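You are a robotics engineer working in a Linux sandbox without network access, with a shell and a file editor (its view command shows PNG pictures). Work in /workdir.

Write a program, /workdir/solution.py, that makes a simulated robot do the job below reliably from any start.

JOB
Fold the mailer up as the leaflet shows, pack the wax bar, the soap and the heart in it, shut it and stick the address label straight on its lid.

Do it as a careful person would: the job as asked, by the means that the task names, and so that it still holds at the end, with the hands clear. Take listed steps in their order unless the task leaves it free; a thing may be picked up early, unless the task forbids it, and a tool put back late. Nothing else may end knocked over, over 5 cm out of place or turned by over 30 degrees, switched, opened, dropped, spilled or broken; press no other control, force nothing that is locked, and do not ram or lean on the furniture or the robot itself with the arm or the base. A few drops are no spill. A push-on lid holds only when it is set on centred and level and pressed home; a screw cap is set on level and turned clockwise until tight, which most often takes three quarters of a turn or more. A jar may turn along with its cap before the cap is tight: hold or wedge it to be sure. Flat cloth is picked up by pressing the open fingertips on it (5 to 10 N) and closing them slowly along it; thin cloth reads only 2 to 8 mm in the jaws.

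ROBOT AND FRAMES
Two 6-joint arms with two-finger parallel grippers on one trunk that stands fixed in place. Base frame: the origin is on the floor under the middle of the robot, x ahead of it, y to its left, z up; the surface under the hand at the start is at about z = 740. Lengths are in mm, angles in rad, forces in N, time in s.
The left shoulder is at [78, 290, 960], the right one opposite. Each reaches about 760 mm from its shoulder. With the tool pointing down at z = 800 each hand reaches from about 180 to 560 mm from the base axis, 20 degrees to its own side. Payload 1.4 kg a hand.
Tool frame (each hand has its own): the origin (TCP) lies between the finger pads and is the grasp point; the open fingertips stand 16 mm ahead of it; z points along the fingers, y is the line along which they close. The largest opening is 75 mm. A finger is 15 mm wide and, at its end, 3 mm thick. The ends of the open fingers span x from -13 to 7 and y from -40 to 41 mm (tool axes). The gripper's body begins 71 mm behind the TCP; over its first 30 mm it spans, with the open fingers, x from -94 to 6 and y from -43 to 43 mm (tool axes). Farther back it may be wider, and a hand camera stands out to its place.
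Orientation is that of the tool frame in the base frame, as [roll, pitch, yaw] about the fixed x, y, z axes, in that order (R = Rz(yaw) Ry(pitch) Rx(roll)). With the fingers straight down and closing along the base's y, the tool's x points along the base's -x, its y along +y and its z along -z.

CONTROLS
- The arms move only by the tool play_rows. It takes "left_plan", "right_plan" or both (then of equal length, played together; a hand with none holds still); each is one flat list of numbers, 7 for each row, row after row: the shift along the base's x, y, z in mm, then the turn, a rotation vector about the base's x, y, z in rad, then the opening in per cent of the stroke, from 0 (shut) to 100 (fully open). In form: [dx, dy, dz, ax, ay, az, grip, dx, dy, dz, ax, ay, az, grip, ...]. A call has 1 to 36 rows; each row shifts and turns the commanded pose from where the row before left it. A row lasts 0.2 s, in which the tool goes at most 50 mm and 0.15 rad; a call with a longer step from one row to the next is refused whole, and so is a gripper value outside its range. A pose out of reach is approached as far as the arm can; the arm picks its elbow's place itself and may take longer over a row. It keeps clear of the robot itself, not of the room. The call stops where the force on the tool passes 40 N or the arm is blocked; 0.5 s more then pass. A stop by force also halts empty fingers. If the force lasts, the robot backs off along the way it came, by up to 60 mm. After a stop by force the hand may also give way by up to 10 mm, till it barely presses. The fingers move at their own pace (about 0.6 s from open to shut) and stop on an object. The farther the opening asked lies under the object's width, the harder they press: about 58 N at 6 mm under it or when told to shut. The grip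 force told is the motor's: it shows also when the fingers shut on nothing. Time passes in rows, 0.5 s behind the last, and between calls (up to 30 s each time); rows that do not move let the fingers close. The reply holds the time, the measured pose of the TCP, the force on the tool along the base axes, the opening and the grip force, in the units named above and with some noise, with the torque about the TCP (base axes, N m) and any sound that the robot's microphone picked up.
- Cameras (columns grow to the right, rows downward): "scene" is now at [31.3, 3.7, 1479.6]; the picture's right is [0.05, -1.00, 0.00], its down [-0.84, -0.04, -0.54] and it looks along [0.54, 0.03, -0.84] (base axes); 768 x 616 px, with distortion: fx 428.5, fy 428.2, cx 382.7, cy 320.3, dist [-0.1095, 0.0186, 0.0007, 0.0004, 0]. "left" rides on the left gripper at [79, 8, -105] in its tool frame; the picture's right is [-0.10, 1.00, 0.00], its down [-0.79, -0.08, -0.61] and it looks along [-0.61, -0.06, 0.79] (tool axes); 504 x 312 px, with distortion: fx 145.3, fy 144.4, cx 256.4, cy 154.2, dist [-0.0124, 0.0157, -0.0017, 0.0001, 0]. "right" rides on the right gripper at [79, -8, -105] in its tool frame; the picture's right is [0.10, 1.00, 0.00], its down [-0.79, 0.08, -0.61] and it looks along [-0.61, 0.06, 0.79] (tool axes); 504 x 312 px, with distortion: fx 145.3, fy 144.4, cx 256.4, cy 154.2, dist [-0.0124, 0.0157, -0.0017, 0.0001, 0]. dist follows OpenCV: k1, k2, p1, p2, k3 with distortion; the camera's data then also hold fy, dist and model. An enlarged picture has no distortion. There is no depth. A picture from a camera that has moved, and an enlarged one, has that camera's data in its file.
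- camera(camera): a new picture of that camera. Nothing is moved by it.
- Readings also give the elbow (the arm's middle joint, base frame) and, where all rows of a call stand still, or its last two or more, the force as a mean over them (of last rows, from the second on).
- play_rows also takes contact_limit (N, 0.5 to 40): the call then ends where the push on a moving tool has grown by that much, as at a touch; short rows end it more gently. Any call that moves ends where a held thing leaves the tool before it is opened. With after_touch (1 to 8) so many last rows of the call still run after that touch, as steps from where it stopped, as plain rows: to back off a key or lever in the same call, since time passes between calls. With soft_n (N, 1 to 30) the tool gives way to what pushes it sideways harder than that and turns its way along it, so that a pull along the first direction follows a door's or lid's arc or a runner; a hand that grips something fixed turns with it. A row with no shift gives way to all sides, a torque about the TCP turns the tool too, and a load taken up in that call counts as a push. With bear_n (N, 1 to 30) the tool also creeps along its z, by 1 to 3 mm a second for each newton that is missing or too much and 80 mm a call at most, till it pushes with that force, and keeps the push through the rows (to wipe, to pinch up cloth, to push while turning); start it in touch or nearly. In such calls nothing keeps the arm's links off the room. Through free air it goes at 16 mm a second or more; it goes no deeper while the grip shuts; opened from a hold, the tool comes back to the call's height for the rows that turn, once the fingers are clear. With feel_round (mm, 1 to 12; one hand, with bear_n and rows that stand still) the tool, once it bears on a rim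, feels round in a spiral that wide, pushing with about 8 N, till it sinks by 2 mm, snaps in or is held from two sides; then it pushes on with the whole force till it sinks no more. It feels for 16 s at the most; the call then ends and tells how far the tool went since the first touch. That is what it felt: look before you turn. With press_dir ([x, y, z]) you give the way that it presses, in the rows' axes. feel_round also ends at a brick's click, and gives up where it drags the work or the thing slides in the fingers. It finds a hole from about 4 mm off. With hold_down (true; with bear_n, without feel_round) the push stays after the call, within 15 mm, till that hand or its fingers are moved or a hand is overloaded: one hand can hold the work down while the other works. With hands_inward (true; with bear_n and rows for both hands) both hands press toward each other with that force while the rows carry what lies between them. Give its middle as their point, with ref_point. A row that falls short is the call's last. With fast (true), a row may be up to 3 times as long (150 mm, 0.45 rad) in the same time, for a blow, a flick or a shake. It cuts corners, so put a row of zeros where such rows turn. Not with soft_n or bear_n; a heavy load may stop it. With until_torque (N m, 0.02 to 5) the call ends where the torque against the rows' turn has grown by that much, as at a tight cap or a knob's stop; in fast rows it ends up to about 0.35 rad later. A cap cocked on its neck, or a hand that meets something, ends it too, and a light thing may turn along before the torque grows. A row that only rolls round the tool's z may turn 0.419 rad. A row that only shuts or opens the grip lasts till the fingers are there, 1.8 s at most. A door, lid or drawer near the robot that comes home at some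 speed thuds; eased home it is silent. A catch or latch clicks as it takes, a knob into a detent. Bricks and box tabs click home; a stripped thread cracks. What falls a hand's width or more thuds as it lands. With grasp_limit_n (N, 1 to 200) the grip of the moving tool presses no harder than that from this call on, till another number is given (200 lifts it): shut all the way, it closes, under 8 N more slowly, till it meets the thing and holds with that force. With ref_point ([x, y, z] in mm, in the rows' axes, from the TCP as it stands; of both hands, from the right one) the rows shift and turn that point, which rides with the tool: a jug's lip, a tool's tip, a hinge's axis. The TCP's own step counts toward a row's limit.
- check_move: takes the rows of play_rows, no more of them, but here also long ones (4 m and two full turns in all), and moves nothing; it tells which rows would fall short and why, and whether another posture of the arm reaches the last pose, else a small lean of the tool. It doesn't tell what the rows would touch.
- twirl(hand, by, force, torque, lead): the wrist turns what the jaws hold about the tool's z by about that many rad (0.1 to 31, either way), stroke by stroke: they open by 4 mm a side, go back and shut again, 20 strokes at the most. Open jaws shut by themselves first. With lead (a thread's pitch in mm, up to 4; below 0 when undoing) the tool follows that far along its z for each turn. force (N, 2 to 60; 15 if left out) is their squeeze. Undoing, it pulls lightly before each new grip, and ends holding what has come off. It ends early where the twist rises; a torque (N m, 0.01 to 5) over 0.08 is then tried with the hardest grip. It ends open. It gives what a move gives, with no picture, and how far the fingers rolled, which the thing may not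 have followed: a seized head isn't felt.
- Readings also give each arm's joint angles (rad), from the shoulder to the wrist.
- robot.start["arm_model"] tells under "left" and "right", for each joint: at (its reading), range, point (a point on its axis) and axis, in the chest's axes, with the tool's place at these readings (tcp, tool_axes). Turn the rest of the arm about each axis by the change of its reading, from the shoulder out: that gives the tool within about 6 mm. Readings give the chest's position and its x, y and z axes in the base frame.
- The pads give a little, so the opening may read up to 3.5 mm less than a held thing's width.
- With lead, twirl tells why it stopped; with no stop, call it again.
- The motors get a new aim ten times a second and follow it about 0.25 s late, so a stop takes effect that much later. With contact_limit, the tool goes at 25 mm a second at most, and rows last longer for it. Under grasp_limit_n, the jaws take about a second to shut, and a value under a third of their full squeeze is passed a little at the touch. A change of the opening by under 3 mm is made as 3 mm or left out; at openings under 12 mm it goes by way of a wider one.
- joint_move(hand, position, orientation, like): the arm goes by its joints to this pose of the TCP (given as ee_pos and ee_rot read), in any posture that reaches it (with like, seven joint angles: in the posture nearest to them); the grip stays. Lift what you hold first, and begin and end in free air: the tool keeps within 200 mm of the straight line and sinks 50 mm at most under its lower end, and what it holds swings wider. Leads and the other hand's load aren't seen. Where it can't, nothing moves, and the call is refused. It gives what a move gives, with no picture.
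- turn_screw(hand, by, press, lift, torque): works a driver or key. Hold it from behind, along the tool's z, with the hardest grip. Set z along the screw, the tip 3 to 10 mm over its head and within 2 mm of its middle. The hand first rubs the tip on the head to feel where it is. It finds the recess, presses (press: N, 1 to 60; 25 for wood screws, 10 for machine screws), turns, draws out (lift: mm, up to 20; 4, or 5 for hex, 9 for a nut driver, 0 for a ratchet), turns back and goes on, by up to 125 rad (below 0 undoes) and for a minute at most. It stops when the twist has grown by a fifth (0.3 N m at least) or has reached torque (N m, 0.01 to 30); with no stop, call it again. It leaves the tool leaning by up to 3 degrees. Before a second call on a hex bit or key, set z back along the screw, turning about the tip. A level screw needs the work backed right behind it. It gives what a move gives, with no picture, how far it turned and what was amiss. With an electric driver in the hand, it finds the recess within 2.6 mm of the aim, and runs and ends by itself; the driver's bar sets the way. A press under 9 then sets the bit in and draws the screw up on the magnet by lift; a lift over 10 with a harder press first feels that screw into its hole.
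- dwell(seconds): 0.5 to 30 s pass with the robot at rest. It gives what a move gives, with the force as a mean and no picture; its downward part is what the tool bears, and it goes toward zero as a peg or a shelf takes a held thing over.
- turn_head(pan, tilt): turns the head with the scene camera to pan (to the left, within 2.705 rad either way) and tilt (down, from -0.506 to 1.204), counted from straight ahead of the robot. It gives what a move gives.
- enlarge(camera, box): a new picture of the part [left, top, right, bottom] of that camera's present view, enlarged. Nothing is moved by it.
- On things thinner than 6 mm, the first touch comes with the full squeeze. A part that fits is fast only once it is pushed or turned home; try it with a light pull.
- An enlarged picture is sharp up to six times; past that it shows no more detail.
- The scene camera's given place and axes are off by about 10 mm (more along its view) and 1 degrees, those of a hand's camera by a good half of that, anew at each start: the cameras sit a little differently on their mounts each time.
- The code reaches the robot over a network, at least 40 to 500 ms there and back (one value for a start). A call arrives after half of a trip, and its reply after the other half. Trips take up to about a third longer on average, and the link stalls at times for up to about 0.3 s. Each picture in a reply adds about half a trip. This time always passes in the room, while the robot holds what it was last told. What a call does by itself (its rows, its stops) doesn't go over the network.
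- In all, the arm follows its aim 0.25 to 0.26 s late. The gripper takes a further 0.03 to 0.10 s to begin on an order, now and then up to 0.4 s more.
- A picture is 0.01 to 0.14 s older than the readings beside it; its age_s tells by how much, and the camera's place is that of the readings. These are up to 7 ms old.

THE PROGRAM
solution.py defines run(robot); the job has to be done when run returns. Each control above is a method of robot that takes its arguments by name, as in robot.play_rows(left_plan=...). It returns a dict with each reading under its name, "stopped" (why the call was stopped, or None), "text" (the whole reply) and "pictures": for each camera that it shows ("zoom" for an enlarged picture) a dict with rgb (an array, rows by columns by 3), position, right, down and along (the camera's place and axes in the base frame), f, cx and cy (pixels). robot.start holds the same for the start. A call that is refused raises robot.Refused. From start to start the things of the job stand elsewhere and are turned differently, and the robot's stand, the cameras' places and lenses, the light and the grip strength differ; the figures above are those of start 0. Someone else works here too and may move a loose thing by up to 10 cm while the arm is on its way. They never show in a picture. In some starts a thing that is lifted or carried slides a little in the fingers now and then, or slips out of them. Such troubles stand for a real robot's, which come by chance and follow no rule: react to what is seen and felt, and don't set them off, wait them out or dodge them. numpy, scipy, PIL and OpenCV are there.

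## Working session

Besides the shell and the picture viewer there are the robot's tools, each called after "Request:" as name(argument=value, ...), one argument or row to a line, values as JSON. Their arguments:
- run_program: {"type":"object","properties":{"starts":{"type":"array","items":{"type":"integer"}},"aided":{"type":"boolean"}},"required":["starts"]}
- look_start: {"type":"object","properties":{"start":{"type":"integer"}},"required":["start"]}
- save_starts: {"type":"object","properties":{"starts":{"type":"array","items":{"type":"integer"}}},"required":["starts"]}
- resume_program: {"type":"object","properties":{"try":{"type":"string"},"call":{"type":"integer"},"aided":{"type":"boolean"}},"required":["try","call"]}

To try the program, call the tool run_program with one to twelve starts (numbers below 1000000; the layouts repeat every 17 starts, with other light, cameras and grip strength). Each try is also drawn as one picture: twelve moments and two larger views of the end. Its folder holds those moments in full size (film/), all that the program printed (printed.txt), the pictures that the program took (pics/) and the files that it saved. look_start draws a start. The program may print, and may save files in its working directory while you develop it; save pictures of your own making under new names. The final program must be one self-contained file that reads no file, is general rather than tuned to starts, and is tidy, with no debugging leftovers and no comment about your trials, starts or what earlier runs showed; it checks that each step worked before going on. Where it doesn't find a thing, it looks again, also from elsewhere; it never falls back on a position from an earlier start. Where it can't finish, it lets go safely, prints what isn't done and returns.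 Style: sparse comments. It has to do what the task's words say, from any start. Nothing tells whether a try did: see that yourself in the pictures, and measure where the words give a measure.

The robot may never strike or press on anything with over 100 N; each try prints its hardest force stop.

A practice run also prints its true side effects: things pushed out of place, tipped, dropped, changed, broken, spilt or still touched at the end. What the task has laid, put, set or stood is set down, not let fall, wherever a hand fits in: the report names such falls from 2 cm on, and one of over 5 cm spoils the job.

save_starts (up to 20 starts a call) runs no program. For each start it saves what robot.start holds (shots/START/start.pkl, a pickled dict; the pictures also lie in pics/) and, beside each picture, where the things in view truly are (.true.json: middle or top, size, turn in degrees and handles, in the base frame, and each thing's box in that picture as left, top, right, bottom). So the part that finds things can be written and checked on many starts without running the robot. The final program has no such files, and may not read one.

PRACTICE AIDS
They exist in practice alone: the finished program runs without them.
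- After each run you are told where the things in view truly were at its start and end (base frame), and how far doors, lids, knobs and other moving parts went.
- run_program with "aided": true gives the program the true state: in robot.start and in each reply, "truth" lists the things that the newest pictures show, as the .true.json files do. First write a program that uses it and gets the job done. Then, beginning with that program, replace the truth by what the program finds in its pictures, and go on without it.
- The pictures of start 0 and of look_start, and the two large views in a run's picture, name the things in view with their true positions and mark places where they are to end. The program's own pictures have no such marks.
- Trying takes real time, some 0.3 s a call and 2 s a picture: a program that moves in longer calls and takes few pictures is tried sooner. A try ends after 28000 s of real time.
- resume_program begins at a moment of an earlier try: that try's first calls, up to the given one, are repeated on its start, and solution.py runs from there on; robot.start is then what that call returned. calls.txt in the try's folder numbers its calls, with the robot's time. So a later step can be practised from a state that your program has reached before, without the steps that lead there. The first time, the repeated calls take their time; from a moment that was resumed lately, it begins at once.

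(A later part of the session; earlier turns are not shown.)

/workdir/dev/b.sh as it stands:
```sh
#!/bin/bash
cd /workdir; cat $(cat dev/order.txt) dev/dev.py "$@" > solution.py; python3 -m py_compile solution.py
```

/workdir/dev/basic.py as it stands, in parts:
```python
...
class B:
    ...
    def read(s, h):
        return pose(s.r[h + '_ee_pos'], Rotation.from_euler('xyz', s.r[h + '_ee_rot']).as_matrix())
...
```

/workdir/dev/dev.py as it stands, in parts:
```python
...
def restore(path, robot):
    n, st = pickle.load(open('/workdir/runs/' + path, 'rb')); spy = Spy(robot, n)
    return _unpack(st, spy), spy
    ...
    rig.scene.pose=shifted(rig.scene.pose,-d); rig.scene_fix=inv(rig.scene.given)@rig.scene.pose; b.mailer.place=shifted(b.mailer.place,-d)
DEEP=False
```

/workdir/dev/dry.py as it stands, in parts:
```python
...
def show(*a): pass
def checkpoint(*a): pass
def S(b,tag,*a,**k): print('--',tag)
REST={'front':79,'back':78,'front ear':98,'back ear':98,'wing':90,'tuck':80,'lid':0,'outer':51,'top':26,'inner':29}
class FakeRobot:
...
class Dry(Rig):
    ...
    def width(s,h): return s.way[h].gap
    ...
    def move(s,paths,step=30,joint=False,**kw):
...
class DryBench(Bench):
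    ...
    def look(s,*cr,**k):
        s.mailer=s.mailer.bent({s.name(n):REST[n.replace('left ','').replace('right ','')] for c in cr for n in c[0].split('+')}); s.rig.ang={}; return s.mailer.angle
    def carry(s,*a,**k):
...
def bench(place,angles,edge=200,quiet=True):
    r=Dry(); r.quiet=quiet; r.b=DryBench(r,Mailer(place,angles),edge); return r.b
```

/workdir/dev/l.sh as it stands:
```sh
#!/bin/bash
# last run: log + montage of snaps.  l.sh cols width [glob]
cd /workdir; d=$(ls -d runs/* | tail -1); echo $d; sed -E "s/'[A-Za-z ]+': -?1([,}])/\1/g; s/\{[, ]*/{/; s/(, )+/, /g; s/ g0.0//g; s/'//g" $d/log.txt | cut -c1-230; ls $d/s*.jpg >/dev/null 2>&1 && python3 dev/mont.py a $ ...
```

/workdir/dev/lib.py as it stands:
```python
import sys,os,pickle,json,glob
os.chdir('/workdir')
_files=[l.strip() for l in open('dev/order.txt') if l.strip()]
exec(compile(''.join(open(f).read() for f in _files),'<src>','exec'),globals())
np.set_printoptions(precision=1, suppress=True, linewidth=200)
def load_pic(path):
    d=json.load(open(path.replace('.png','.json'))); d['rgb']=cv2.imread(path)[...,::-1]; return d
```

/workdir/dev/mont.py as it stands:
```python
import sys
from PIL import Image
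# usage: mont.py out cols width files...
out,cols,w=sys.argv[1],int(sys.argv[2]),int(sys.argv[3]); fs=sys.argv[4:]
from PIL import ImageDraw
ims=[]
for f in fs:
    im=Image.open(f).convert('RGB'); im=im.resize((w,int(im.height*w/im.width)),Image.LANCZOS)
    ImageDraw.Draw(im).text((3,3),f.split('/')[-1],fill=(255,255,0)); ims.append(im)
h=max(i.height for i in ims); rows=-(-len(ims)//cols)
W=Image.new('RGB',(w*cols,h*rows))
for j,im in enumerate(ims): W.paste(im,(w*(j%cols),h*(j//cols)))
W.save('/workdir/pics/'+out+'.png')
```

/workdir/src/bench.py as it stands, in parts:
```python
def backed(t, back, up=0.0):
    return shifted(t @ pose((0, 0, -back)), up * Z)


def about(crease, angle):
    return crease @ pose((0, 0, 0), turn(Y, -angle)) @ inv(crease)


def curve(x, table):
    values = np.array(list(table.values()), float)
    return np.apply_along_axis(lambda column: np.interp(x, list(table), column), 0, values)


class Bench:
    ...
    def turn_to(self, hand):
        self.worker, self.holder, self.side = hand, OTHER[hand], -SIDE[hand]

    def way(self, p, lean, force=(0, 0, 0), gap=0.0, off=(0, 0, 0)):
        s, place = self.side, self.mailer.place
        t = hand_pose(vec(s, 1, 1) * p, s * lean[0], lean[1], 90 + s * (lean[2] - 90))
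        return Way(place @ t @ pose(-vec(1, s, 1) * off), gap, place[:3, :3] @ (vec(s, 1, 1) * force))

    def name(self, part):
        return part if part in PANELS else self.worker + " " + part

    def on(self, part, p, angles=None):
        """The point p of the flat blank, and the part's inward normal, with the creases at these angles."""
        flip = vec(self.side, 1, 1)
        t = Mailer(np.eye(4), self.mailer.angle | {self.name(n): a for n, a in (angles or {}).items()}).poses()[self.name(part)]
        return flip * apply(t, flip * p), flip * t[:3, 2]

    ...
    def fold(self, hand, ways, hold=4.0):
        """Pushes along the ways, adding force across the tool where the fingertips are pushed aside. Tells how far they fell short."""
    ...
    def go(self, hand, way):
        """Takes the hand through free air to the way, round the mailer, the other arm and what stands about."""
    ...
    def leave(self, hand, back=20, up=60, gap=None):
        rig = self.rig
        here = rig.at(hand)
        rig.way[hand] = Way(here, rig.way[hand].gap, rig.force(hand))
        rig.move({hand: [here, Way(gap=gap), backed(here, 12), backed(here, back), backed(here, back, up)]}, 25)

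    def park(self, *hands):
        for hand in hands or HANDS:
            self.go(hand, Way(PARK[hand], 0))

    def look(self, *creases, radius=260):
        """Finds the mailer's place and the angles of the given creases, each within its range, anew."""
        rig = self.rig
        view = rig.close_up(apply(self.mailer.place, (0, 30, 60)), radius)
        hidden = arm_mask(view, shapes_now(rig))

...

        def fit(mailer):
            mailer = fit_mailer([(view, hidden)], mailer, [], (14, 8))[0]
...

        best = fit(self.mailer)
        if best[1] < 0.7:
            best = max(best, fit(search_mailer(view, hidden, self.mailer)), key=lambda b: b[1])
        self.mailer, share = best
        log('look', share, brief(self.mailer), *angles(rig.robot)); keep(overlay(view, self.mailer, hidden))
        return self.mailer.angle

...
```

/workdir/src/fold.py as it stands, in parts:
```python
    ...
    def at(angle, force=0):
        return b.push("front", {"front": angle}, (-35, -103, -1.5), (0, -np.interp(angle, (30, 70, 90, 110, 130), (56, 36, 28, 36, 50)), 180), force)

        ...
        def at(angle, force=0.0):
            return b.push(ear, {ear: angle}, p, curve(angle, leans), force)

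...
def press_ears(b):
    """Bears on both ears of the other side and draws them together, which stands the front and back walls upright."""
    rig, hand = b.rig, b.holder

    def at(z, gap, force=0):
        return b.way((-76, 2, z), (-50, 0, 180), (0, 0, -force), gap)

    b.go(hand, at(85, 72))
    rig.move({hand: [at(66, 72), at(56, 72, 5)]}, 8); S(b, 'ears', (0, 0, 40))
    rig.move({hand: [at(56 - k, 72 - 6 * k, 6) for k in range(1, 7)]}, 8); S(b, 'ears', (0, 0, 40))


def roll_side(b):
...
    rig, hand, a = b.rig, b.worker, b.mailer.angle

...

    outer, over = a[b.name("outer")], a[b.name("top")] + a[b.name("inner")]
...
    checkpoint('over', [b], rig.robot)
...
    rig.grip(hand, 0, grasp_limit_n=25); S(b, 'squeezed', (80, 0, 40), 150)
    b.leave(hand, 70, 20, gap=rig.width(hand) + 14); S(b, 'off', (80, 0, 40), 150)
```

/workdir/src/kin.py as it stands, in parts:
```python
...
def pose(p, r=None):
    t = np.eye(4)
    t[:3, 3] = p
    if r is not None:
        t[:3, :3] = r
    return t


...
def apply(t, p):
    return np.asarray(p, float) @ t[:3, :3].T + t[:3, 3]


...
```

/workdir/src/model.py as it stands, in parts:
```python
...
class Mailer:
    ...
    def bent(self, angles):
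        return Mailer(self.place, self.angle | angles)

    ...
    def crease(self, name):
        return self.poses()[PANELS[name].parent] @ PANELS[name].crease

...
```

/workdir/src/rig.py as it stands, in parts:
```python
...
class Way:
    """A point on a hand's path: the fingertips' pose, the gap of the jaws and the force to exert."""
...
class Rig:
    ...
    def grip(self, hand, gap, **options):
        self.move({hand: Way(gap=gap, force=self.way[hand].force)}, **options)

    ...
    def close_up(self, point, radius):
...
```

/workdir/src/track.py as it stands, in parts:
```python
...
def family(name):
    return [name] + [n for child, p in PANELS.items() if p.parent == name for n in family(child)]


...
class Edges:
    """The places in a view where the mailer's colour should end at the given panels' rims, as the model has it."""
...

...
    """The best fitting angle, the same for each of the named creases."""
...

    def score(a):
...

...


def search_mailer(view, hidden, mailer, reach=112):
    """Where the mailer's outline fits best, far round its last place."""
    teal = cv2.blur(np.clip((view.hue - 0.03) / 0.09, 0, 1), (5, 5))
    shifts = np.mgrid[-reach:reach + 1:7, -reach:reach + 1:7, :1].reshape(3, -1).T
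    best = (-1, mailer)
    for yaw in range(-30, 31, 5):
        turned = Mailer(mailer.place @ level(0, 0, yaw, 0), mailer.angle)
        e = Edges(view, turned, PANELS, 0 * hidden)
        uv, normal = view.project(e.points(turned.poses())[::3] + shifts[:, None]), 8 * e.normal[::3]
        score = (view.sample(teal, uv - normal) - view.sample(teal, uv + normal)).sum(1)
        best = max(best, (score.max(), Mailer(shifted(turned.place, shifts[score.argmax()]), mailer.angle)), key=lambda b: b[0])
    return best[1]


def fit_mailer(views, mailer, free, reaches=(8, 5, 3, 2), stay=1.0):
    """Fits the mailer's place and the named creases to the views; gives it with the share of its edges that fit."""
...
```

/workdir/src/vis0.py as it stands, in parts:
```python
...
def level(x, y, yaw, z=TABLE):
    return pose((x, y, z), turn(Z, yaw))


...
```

View /workdir/pics/a.png

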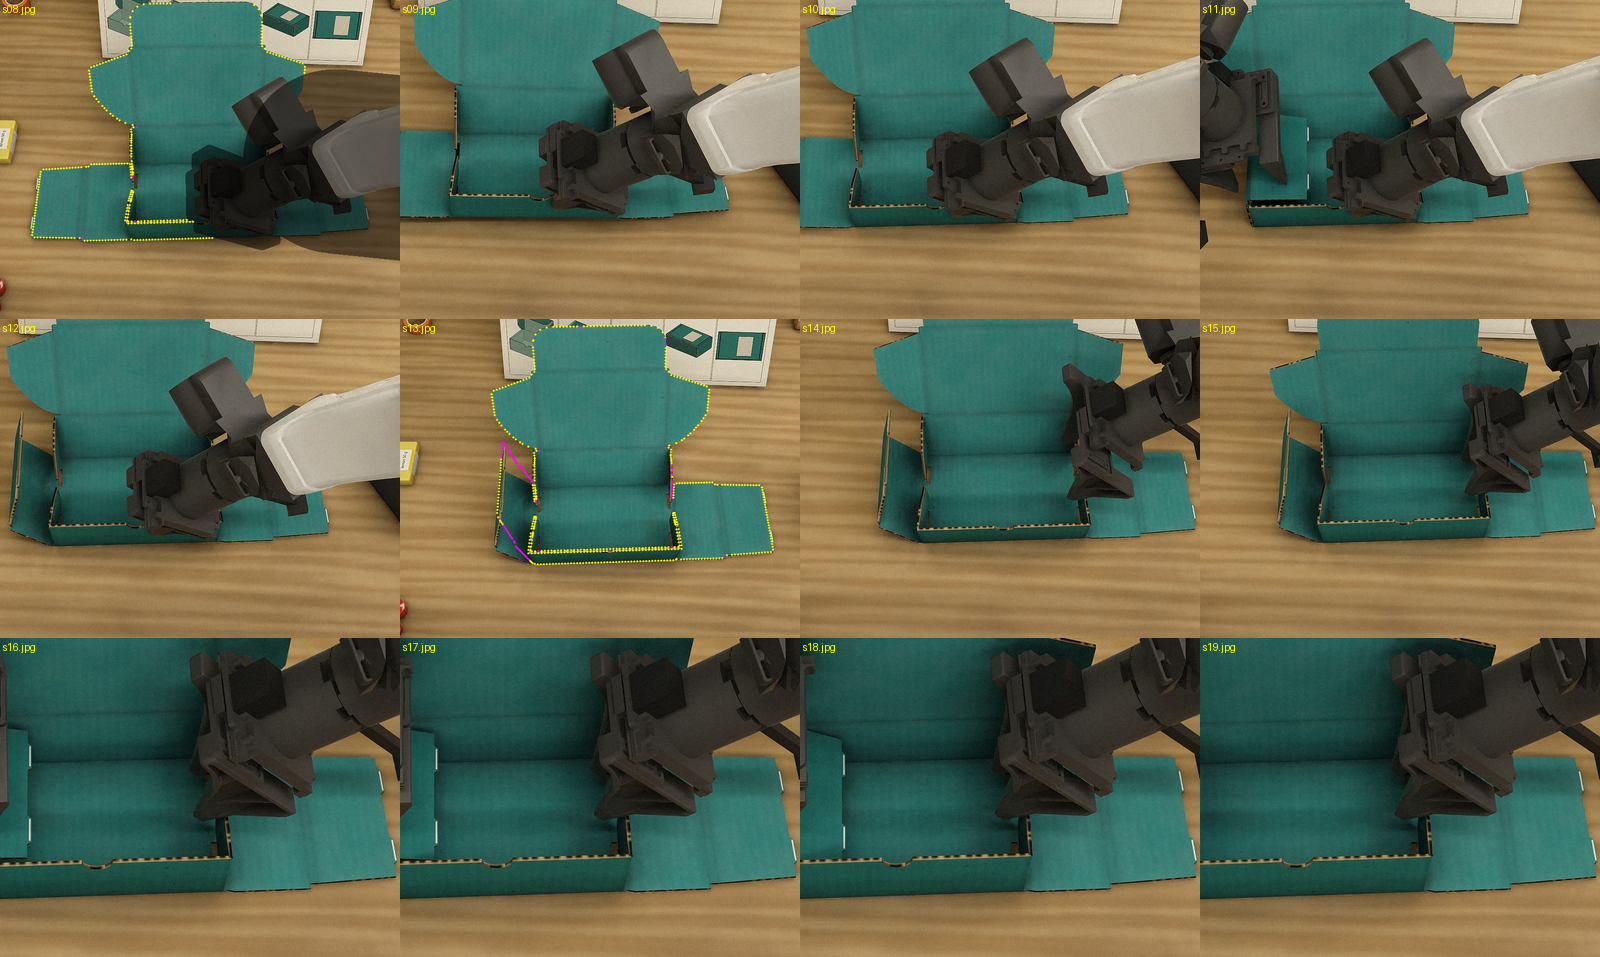

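```bash
cd /workdir
python3 - <<'E'
s=open('src/track.py').read()
a=s.index('def scan_crease'); b=s.index('def search_mailer')
s=s[:a]+'''def scan_crease(view, hidden, mailer, names, angles, unsure=()):
    """The best fitting angle, the same for each of the named creases."""
    parts = [n for n in family(names[0]) if not any(n in family(u) for u in unsure if u in family(names[0]))]

    def score(a):
        return Edges(view, mailer.bent(dict.fromkeys(names, a)), parts, hidden).score()

    return mailer.bent(dict.fromkeys(names, float(max(np.arange(angles[0], angles[1] + 1, 2), key=score))))


'''+s[b:]
open('src/track.py','w').write(s)
s=open('src/bench.py').read()
a=s.index('        def fit(mailer):'); b=s.index("        best = fit(self.mailer)")
s=s[:a]+'''        groups = [[self.name(n) for n in c[0].split("+")] for c in creases]

        def fit(mailer):
            mailer = fit_mailer([(view, hidden)], mailer, [], (14, 8))[0]
            for i, (_, *angles) in enumerate(creases):
                mailer = scan_crease(view, hidden, mailer, groups[i], angles, sum(groups[i + 1:], []))
            return fit_mailer([(view, hidden)], mailer, sum(groups, []))

'''+s[b:]
open('src/bench.py','w').write(s)
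s=open('src/fold.py').read()
s=s[:s.index('def roll_side(b):')]+'''def roll_side(b):
    """Holds the outer wall shut with one finger, rolls the inner wall over with the other and squeezes the two together."""
    rig, hand, a = b.rig, b.worker, b.mailer.angle

    def cup(outer, over, force=(0, 0, 0)):
        top = min(0.65 * over, 90)
        angles = {"outer": outer, "top": top, "inner": over - top}
        inner = b.on("inner", (207, -35, 0), angles)[0]
        outer = b.on("outer", (98.25 + curve(over, {50: 54, 90: 42, 135: 28, 160: 22}), -35, 0), angles)[0]
        dx, _, dz = outer - inner
        return b.way((inner + outer) / 2, (math.degrees(math.atan2(-dz, dx)), -10, -90), force, math.hypot(dx, dz))

    outer, over = a[b.name("outer")], a[b.name("top")] + a[b.name("inner")]
    first = cup(85, min(over, 60))
    before = about(b.mailer.crease(b.name("outer")), outer - 95) @ first.t
    before = pose(before[:3, 3], first.t[:3, :3])
    b.go(hand, Way(backed(before, 25, 30), 70))
    rig.move({hand: [before, first, cup(90, 65, (-3, 0, -1))]}, 10); S(b, 'cup', (80, 0, 40), 150)
    b.fold(hand, [cup(90, a, (-3, 0, -3)) for a in range(80, 161, 16)], 0); S(b, 'over', (80, 0, 40), 150)
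    checkpoint('over', [b], rig.robot)
    rig.move({hand: b.way((95, -35, 16), (0, -10, -90), (-2, 0, -2), 20)}, 8); S(b, 'in', (80, 0, 40), 150)
    rig.grip(hand, 0, grasp_limit_n=25); S(b, 'squeezed', (80, 0, 40), 150)
    b.leave(hand, 70, 20, gap=rig.width(hand) + 14); S(b, 'off', (80, 0, 40), 150)
'''
open('src/fold.py','w').write(s)
s=open('dev/dry.py').read()
s=s.replace("s.mailer=s.mailer.bent({s.name(c[0]):REST[c[0].replace('left ','').replace('right ','')] for c in cr})","s.mailer=s.mailer.bent({s.name(n):REST[n.replace('left ','').replace('right ','')] for c in cr for n in c[0].split('+')})").replace("'lid':0}","'lid':0,'outer':51,'top':26,'inner':29}")
open('dev/dry.py','w').write(s)
E
cat > dev/e21.py <<'E'
def run(robot):
    global DEEP
    (b,),robot=restore('048_start4/cp_S0.pkl',robot); rig=b.rig; DEEP=True
    b.mailer=b.mailer.bent({'left outer':45,'left top':25,'left inner':25})
    b.look(('outer',20,90),('top+inner',0,70))
    press_ears(b); roll_side(b)
    checkpoint('S1',[b],robot)
    b.leave(R); b.park(); b.look(('outer',20,100),('top+inner',0,100),('front',70,100),('back',55,100))
E
cat > dev/d1.py <<'E'
exec(open('/workdir/dev/dry.py').read())
b=bench(level(400,0,-90),{'back':88,'front':88,'right front ear':95,'right back ear':95,'left front ear':95,'left back ear':95},quiet=False); rig=b.rig
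b.turn_to(L); b.look(('outer',20,90),('top+inner',0,70)); roll_side(b)
E
python3 dev/d1.py | cut -c1-110; dev/b.sh dev/e21.py
```

```text
L[-161  -39  106] q[ -1  21 125  21  37   5] J 
L[-142  -35   61] q[  2  29 128   6  38  10]  L:left inner -3
L[-88 -35  75] q[ 12  27 129  -3  42  24]  L:left inner -9, L:left top -2
L[-79 -35  69] q[ 17  24 126   4  54  25]  L:left inner -11
-- cup
L[-77 -35  62] q[ 20  24 123   9  62  26]  L:left inner -11
L[-76 -35  53] q[ 24  25 121  13  70  27]  L:left inner -13
L[-77 -35  45] q[ 26  27 118  17  76  29]  L:left inner -18
L[-80 -35  37] q[ 28  29 115  20  81  30]  L:left inner -21
L[-84 -35  30] q[ 30  30 114  22  85  30]  L:left inner -22
L[-88 -35  26] q[ 29  30 115  20  84  29]  L:left inner -22
-- over
L[-95 -35  16] q[ 33  35 108  28  95  33]  L:left inner -22
-- in
L[-95 -35  16] q[ 33  35 108  28  95  33]  L:left inner -22, L:left front ear -8
-- squeezed
L[-95 -35  16] q[ 33  35 108  28  95  33]  L:left inner -22, L:left front ear -8
L[-95 -35  16] q[ 33  35 108  28  95  33]  L:left inner -22, L:left front ear -3
L[-95 -37  28] q[ 33  33 108  30  95  33]  L:left inner -22, L:left front ear -1
L[-95 -47  85] q[ 34  25 106  41  96  34]  L:left inner -8
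L[-95 -47 105] q[ 34  23 104  45  96  34]  
-- off
```

Request:
resume_program(
  try="runs/048_start4",
  call=283,
  aided=true,
)

```text
start 4: the program ran to its end; ended at 498 s after 32 calls; force stops 0; side effects: order box left side is still touched; order box left inner is still touched; order box front is still touched; picture: runs/049_start4/film.png
truly, at the start (base frame, mm): mailer middle [386.0, -65.0, 741.0], turned -15.0 degrees; wax bar middle [228.0, 450.0, 748.0], turned -87.0 degrees; mailer inside top [387.0, -61.0, 743.0], turned -15.0 degrees; soap middle [506.0, 306.0, 748.0], turned 0.0 degrees; heart middle [272.0, 283.0, 748.0], turned 176.0 degrees; address label middle [385.0, -379.0, 815.0], turned -63.0 degrees; mailer front wall middle [364.0, -153.0, 741.0], turned to 0.0 degrees (shut 90.0, open 0.0); mailer left lid wing middle [325.0, 137.0, 741.0], turned to 0.0 degrees (shut 90.0, open 0.0); mailer left front ear middle [247.0, -121.0, 741.0], turned to -0.0 degrees (shut 90.0, open 0.0); mailer left outer wall middle [261.0, -33.0, 741.0], turned to -0.0 degrees (shut 90.0, open 0.0); mailer tuck flap middle [453.0, 191.0, 741.0], turned to -0.0 degrees (shut 90.0, open 0.0); mailer left wall top middle [227.0, -24.0, 741.0], turned to 0.0 degrees (shut 90.0, open 0.0); mailer lid middle [431.0, 109.0, 741.0], turned to -0.0 degrees (shut 90.0, open 0.0); mailer back wall middle [409.0, 23.0, 741.0], turned to -0.0 degrees (shut 90.0, open 0.0); mailer left inner wall middle [194.0, -15.0, 741.0], turned to 0.0 degrees (shut 90.0, open 0.0); mailer left back ear middle [291.0, 52.0, 741.0], turned to 0.0 degrees (shut 90.0, open 0.0)
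truly, at the end (base frame, mm): mailer middle [290.0, 371.0, 898.0], turned -55.0 degrees; wax bar middle [228.0, 450.0, 748.0], turned -87.0 degrees; soap middle [506.0, 306.0, 748.0], turned 0.0 degrees; heart middle [272.0, 283.0, 748.0], turned 176.0 degrees; address label middle [385.0, -379.0, 815.0], turned -63.0 degrees; mailer left front ear middle [238.0, 449.0, 951.0], turned to 90.0 degrees (shut 90.0, open 0.0); mailer left wall top middle [277.0, 477.0, 940.0], turned to 62.0 degrees (shut 90.0, open 0.0); mailer left outer wall middle [254.0, 465.0, 920.0], turned to 90.3 degrees (shut 90.0, open 0.0); mailer left back ear middle [275.0, 477.0, 892.0], turned to 89.9 degrees (shut 90.0, open 0.0); mailer front wall middle [278.0, 361.0, 967.0], turned to 81.7 degrees (shut 90.0, open 0.0); mailer left lid wing middle [341.0, 542.0, 915.0], turned to 0.0 degrees (shut 90.0, open 0.0); mailer back wall middle [342.0, 408.0, 868.0], turned to 82.2 degrees (shut 90.0, open 0.0); mailer lid middle [405.0, 452.0, 913.0], turned to -0.8 degrees (shut 90.0, open 0.0); mailer right front ear middle [351.0, 289.0, 947.0], turned to 76.8 degrees (shut 90.0, open 0.0); mailer right back ear middle [389.0, 317.0, 887.0], turned to 75.7 degrees (shut 90.0, open 0.0); mailer tuck flap middle [466.0, 494.0, 955.0], turned to 0.3 degrees (shut 90.0, open 0.0)
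truly, parts that move: mailer front wall turns from 90 (shut) to 0 (open) degrees: 0 at the start, 0 to 88.1 on the way, 81.7 at the end; mailer left lid wing turns from 90 (shut) to 0 (open) degrees: 0 at the start, 0 to 0 on the way, 0 at the end; mailer left front ear turns from 90 (shut) to 0 (open) degrees: -0 at the start, -1.2 to 163.4 on the way, 90 at the end; mailer left outer wall turns from 90 (shut) to 0 (open) degrees: -0 at the start, -0 to 90.7 on the way, 90.3 at the end; mailer tuck flap turns from 90 (shut) to 0 (open) degrees: -0 at the start, -0 to 0.3 on the way, 0.3 at the end; mailer left wall top turns from 90 (shut) to 0 (open) degrees: 0 at the start, 0 to 77.2 on the way, 62 at the end; mailer lid turns from 90 (shut) to 0 (open) degrees: -0 at the start, -0.8 to 0.4 on the way, -0.8 at the end; mailer back wall turns from 90 (shut) to 0 (open) degrees: -0 at the start, -0 to 82.2 on the way, 82.2 at the end
```

```bash
cd /workdir; dev/l.sh 5 320 | cut -c1-200
```

```text
runs/049_start4
look 0.9 [400.2 3.9 -88.8] front=79.5 back=64.7 lid=-0.4 tuck=-0.4 LfrontE=96.1 LbackE=92.6 Louter=50.9 Ltop=31.5 Linner=23.5 RfrontE=95.1 RbackE=92.0 Linner=29 Ltop=26 Louter=51 LfrontE=95 RfrontE=95
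go right 6 0.0
286 ears L[-449.7 -153.1  221.2] e[-0.4 -2.1  1.1] f[ 0.   0.  -0.7] R[73.1  0.4 61.6] e[-2.9 -1.6  5.6] f[-1.4  0.9 -6.8] g71.4
287   snap 1  RbackE=100 front=80 back=67 @=(411, 6, 742, -88, 0)
288 ears L[-449.7 -153.   221.2] e[-0.4 -2.1  1.2] f[ 0.1 -0.  -0.7] R[72.1 -4.5 52.4] e[-3.9 -6.5  2.4] f[-0.3  1.1 -6.7] g45.3
289   snap 2  RfrontE=92 RbackE=95 front=87 back=81 @=(411, 6, 741, -88, 0)
291 cup L[-77.2 -37.2  70.8] e[ 2.1 -2.2  1.8] f[ 2.8  0.4 -1.4] g55.4 R[73.9 -3.6 50.5] e[-2.1 -5.6  0.5] f[-0.4  0.9 -6.2] g35.5
292   snap 3  Ltop=33 Linner=32 Louter=91 LbackE=92 @=(411, 5, 742, -88, 0)
294 fold Ltop=41 Linner=40 @=(411, 5, 741, -88, 0) L[-75.  -37.1  62.5] e[ 2.2 -2.1  1. ] f[ 2.3  0.2 -3. ] g55.2
296 fold Ltop=50 Linner=46 @=(411, 4, 741, -88, 0) L[-73.3 -37.3  54.7] e[ 3.2 -2.3  1.5] f[ 2.2  0.3 -3.2] g52.2
298 fold Ltop=58 Linner=54 @=(412, 1, 741, -88, 0) L[-72.6 -36.9  47.8] e[ 4.8 -1.9  3. ] f[ 2.3  0.8 -4. ] g46.5
300 fold Ltop=69 Linner=56 front=85 @=(412, 0, 741, -87, 0) L[-73.1 -36.2  41.7] e[ 6.7 -1.2  4.8] f[ 2.2  1.  -5. ] g40.8
302 fold LfrontE=92 Linner=68 Ltop=76 Louter=89 RfrontE=90 RbackE=93 @=(412, -4, 741, -87, 0) L[-74.1 -35.2  34.3] e[ 9.4 -0.2  3.8] f[ 0.9  0.7 -3.9] g32.4
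304 fold LfrontE=90 Linner=86 LbackE=89 @=(413, -8, 741, -87, 0) L[-77.4 -33.9  29. ] e[10.9  1.1  3.2] f[-0.   0.2 -3. ] g21.4
304 over L[-77.4 -33.9  29. ] e[10.9  1.1  3.2] f[-0.   0.2 -3. ] g21.4 R[79.6 -1.3 43.9] e[ 3.6 -3.3 -6.1] f[-0.6  0.2 -4.4] g35.5
305   snap 4  
CHECKPOINT over call 305 t 478.9
306 in L[-76.8 -33.2  21.3] e[18.2  1.8  5.3] f[-0.5  0.6 -3.2] g18.6 R[80.  -1.3 43.6] e[ 4.  -3.3 -6.4] f[-0.6  0.1 -4.3] g35.5
307   snap 5  Linner=93
308 squeezed L[-80.3 -32.4  20.8] e[14.7  2.6  4.8] f[ 0.2  0.5 -3.3] g10.5 R[80.3 -1.2 42.9] e[ 4.3 -3.2 -7.1] f[-0.5  0.  -4.1] g35.5
309   snap 6  Linner=109 RfrontE=88 Ltop=70 @=(413, -9, 741, -87, 0)
310 off L[-83.  -44.6 108.7] e[ 1.2  0.4 -0.9] f[-0.5 -0.   0.6] g24.6 R[82.7 -4.5 38.8] e[  6.7  -6.5 -11.2] f[-0.4  0.1 -3.1] g35.5
311   snap 7  Ltop=62 Linner=93 RfrontE=62 RbackE=60 Router=11 Rtop=5 Rinner=4 @=(403, 16, 785, -86, 20)
CHECKPOINT S1 call 311 t 485.9
go left 2 0.0
look 0.04 [494.4 -70.6 -93.9] front=100.0 back=60.8 lid=-0.4 tuck=-0.4 LfrontE=96.1 LbackE=92.6 Louter=100.0 Ltop=86.0 Linner=86.0 RfrontE=95.1 RbackE=92.0 Linner=118 front=82 RfrontE=77 @=(290, 371, 
```

View /workdir/pics/a.png

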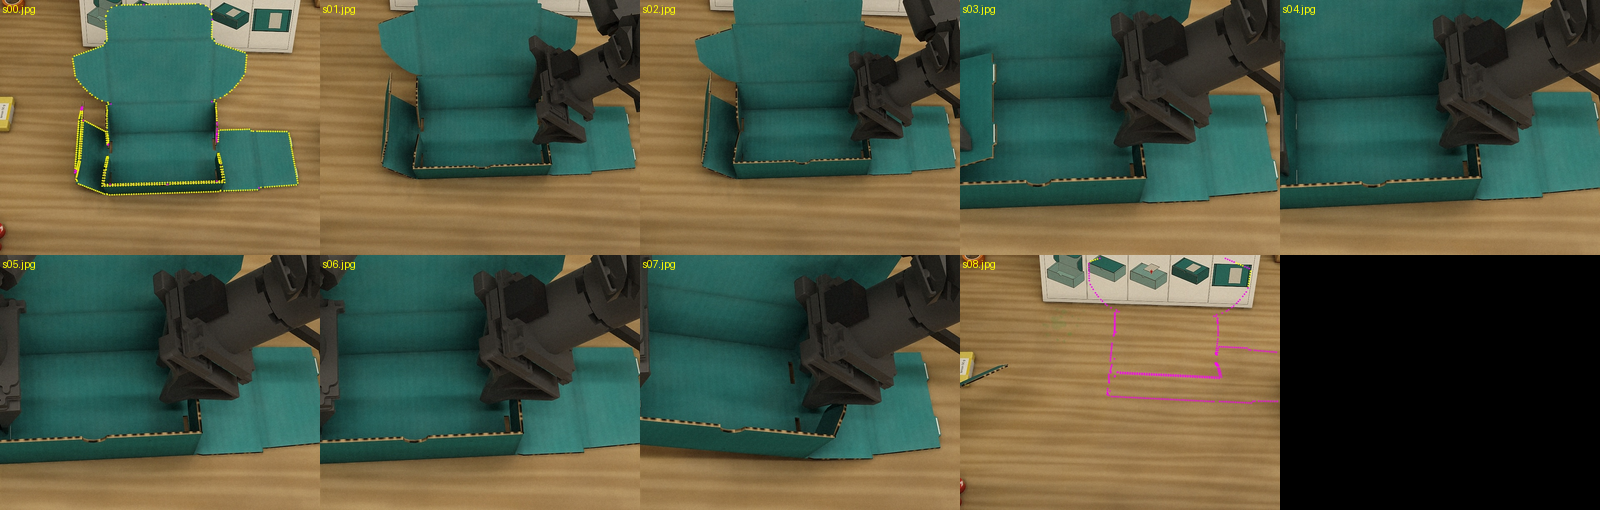

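```bash
cd /workdir; python3 - <<'E'
s=open('src/fold.py').read()
a=s.index("    b.go(hand, at(85, 72))"); b=s.index('def roll_side')
s=s[:a]+'''    b.go(hand, at(85, 72))
    rig.move({hand: [at(66, 72), at(56, 72, 5)] + [at(56 - 2 * k, 72 - 10 * k, 6) for k in (1, 2, 3, 4, 4, 4)]}, 8); P(b, 'ears')
    rig.move({hand: [at(50, 32), at(72, 32), at(72, 74), at(72, 74)]}, 8); P(b, 'rest')
    rig.move({hand: [at(56, 74), at(52, 74, 10)] + [at(50, gap, 10) for gap in (66, 58, 50, 44, 44, 44)]}, 8); P(b, 'ears')


'''+s[b:]
s=s.replace("(-3, 0, -1)","(-2, 0, -1)").replace("(-3, 0, -3)","(-2, 0, -3)")
a=s.index("    rig.move({hand: b.way((95, -35, 16)")
s=s[:a]+'''    rig.move({hand: b.way((95, -35, 20), (0, -10, -90), (-1, 0, -2), 17)}, 8); P(b, 'in')
    rig.grip(hand, 0, grasp_limit_n=10); P(b, 'squeezed')
    rig.move({hand: b.way((95, -35, 12), (0, -10, -90), (0, 0, -10), 0)}, 4); P(b, 'down'); S(b, 'down', (80, 0, 40), 150)
    rig.move({hand: [Way(rig.at(hand))] + [cup(90, a) for a in (150, 150, 120, 90, 55)] + [Way(before, 74), backed(before, 25, 40)]}, 12); P(b, 'off')
'''
open('src/fold.py','w').write(s)
s=open('dev/dev.py').read()
s=s.replace("DEEP=False",'''def P(b,tag):
    out=[]
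    for p in ((0,70,50),(0,-62,40),(95*b.side,0,60)): b.rig.close_up(apply(b.mailer.place,p),25); out+=angles(b.rig.robot)
    show(b.rig,tag+' '+' '.join(out),b.mailer.place)
DEEP=False''')
open('dev/dev.py','w').write(s)
s=open('dev/dry.py').read()
s=s.replace("REST=","P=S\nREST=",1)
open('dev/dry.py','w').write(s)
E
dev/b.sh dev/e21.py
```

```text
(no output)
```

Request:
resume_program(
  try="runs/048_start4",
  call=283,
  aided=true,
)

```text
start 4: the program ran to its end; ended at 511 s after 51 calls; force stops 0; side effects: none; picture: runs/050_start4/film.png
truly, at the start (base frame, mm): mailer middle [386.0, -65.0, 741.0], turned -15.0 degrees; wax bar middle [228.0, 450.0, 748.0], turned -87.0 degrees; mailer inside top [387.0, -61.0, 743.0], turned -15.0 degrees; soap middle [506.0, 306.0, 748.0], turned 0.0 degrees; heart middle [272.0, 283.0, 748.0], turned 176.0 degrees; address label middle [385.0, -379.0, 815.0], turned -63.0 degrees; mailer front wall middle [364.0, -153.0, 741.0], turned to 0.0 degrees (shut 90.0, open 0.0); mailer left lid wing middle [325.0, 137.0, 741.0], turned to 0.0 degrees (shut 90.0, open 0.0); mailer left front ear middle [247.0, -121.0, 741.0], turned to -0.0 degrees (shut 90.0, open 0.0); mailer left outer wall middle [261.0, -33.0, 741.0], turned to -0.0 degrees (shut 90.0, open 0.0); mailer tuck flap middle [453.0, 191.0, 741.0], turned to -0.0 degrees (shut 90.0, open 0.0); mailer left wall top middle [227.0, -24.0, 741.0], turned to 0.0 degrees (shut 90.0, open 0.0); mailer lid middle [431.0, 109.0, 741.0], turned to -0.0 degrees (shut 90.0, open 0.0); mailer back wall middle [409.0, 23.0, 741.0], turned to -0.0 degrees (shut 90.0, open 0.0); mailer left inner wall middle [194.0, -15.0, 741.0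], turned to 0.0 degrees (shut 90.0, open 0.0); mailer left back ear middle [291.0, 52.0, 741.0], turned to 0.0 degrees (shut 90.0, open 0.0)
truly, at the end (base frame, mm): mailer middle [408.0, -5.0, 741.0], turned -91.0 degrees; wax bar middle [228.0, 450.0, 748.0], turned -87.0 degrees; mailer inside top [412.0, -5.0, 743.0], turned -91.0 degrees; soap middle [506.0, 306.0, 748.0], turned 0.0 degrees; heart middle [272.0, 283.0, 748.0], turned 176.0 degrees; address label middle [385.0, -379.0, 815.0], turned -63.0 degrees; label feeder middle [422.0, -361.0, 777.0], turned -63.0 degrees; mailer right inner wall middle [406.0, -204.0, 743.0], turned to 0.0 degrees (shut 90.0, open 0.0); mailer right wall top middle [407.0, -169.0, 742.0], turned to 0.1 degrees (shut 90.0, open 0.0); mailer left wall top middle [409.0, 133.0, 793.0], turned to 55.7 degrees (shut 90.0, open 0.0); mailer left inner wall middle [409.0, 107.0, 815.0], turned to 38.2 degrees (shut 90.0, open 0.0); mailer right front ear middle [369.0, -100.0, 776.0], turned to 88.8 degrees (shut 90.0, open 0.0); mailer right outer wall middle [407.0, -135.0, 742.0], turned to 0.5 degrees (shut 90.0, open 0.0); mailer right lid wing middle [491.0, -116.0, 860.0], turned to 0.0 degrees (shut 90.0, open 0.0); mailer left outer wall middle [409.0, 114.0, 766.0], turned to 50.4 degrees (shut 90.0, open 0.0); mailer left front ear middle [370.0, 91.0, 776.0], turned to 88.9 degrees (shut 90.0, open 0.0)
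truly, parts that move: mailer front wall turns from 90 (shut) to 0 (open) degrees: 0 at the start, 0 to 92.3 on the way, 79.7 at the end; mailer left lid wing turns from 90 (shut) to 0 (open) degrees: 0 at the start, 0 to 0 on the way, 0 at the end; mailer left front ear turns from 90 (shut) to 0 (open) degrees: -0 at the start, -0 to 95.2 on the way, 88.9 at the end; mailer left outer wall turns from 90 (shut) to 0 (open) degrees: -0 at the start, -0 to 90.4 on the way, 50.4 at the end; mailer tuck flap turns from 90 (shut) to 0 (open) degrees: -0 at the start, -0.2 to 0.3 on the way, -0.2 at the end; mailer left wall top turns from 90 (shut) to 0 (open) degrees: 0 at the start, 0 to 96.2 on the way, 55.7 at the end; mailer lid turns from 90 (shut) to 0 (open) degrees: -0 at the start, -1.2 to 0.2 on the way, -1.2 at the end; mailer back wall turns from 90 (shut) to 0 (open) degrees: -0 at the start, -0 to 90.4 on the way, 78.6 at the end
```

```bash
cd /workdir; dev/l.sh 5 320 | sed 's/L\[-449[^R]*R\[/R[/' | cut -c1-200
```

```text
runs/050_start4
look 0.9 [400.2 3.9 -88.8] front=79.5 back=64.7 lid=-0.4 tuck=-0.4 LfrontE=96.1 LbackE=92.6 Louter=50.9 Ltop=31.4 Linner=23.6 RfrontE=95.1 RbackE=92.0 Linner=29 Ltop=26 Louter=51 LfrontE=95 RfrontE=95
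go right 6 0.0
289 ears RfrontE=92 RbackE=94 front=84 back=84   R[71.9 -1.9 49.5] e[-4.1 -3.9  1.5] f[ 0.2  0.5 -5.8] g32.2
293 rest back=79 front=80   R[73.3  2.8 73.9] e[-2.7  0.8  1.9] f[ 0.2  0.3 -0.1] g74.1
297 ears RbackE=89 back=90 front=85   R[73.6  3.3 52.4] e[-2.4  1.3  2.4] f[  0.   -0.  -10.2] g43.6
299 cup L[-78.  -37.1  69.6] e[ 1.3 -2.1  0.6] f[ 1.3  0.  -1. ] g55.5 R[73.8  3.4 52.4] e[-2.2  1.4  2.4] f[ -0.    0.  -10.2] g43.6
300   snap 1  Ltop=34 Linner=33 Louter=90 LbackE=92
302 fold Ltop=43 Linner=42 L[-76.4 -37.4  59.5] e[ 0.8 -2.4 -2. ] f[ 0.8 -0.  -1.8] g55.5
304 fold Ltop=51 Linner=48 L[-75.7 -37.5  53.3] e[ 0.8 -2.5  0.2] f[ 1.6  0.4 -3.2] g52.5
306 fold Ltop=61 Linner=52 @=(411, 4, 741, -88, 0) L[-76.  -37.   46.6] e[ 1.4 -2.   1.8] f[ 2.1  0.7 -4. ] g46.9
308 fold Ltop=71 Linner=56 @=(411, 3, 741, -89, 0) L[-77.1 -35.4  40.1] e[ 2.7 -0.4  3.2] f[ 1.9  0.7 -4.4] g41.2
310 fold LfrontE=92 Linner=61 Ltop=83 @=(411, 2, 741, -89, 0) L[-79.9 -35.3  32.5] e[ 3.7 -0.3  2.1] f[ 1.2  0.5 -3.7] g32.9
312 fold LfrontE=90 Linner=65 RbackE=87 Ltop=96 LbackE=90 @=(411, 1, 741, -89, 0) L[-85.6 -34.2  26.8] e[2.6 0.8 0.9] f[ 0.9 -0.  -2.9] g22.2
312 over L[-85.6 -34.2  26.8] e[2.6 0.8 0.9] f[ 0.9 -0.  -2.9] g22.2 R[77.2  4.3 49.3] e[ 1.2  2.3 -0.7] f[-0.3 -0.3 -9.6] g43.8
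313   snap 2  
CHECKPOINT over call 313 t 487.4
317 in    L[-84.8 -35.8  28.3] e[10.2 -0.8  8.3] f[-0.1  1.1 -6. ] g20.8 R[77.2  4.5 49.3] e[ 1.2  2.5 -0.7] f[-0.3 -0.4 -9.5] g43.9
321 squeezed    L[-84.7 -35.8  28.4] e[10.3 -0.8  8.4] f[-0.2  1.1 -6. ] g20.8 R[77.2  4.5 49.3] e[ 1.2  2.5 -0.7] f[-0.3 -0.4 -9.5] g43.8
325 down    L[-85.9 -35.   27.7] e[ 9.1  0.  15.7] f[  0.1   1.8 -18.3] g20.8 R[77.3  4.7 49.2] e[ 1.3  2.7 -0.8] f[-0.3 -0.4 -9.5] g43.8
325 down L[-85.9 -35.   27.7] e[ 9.1  0.  15.7] f[  0.1   1.8 -18.3] g20.8 R[77.3  4.7 49.2] e[ 1.3  2.7 -0.8] f[-0.3 -0.4 -9.5] g43.8
326   snap 3  
330 off RbackE=75 Router=3 Ltop=56 Linner=38 back=88 front=92 Louter=51 @=(408, -3, 746, -90, 3)   L[-162.4  -39.8  116.5] e[-0.9 -1.1  0.2] f[ 0.8  0.3 -0.4] g73.5 R[81.5  4.6 43.7] e[ 5.5  2.6 -6.3]
CHECKPOINT S1 call 330 t 499.9
look 0.83 [397.3 -6.6 -91.1] front=79.4 back=78.5 lid=-0.4 tuck=-0.4 LfrontE=96.1 LbackE=92.6 Louter=50.5 Ltop=51.3 Linner=43.9 RfrontE=95.1 RbackE=92.0 RfrontE=89 Router=0 @=(408, -5, 741, -91, 0)
```

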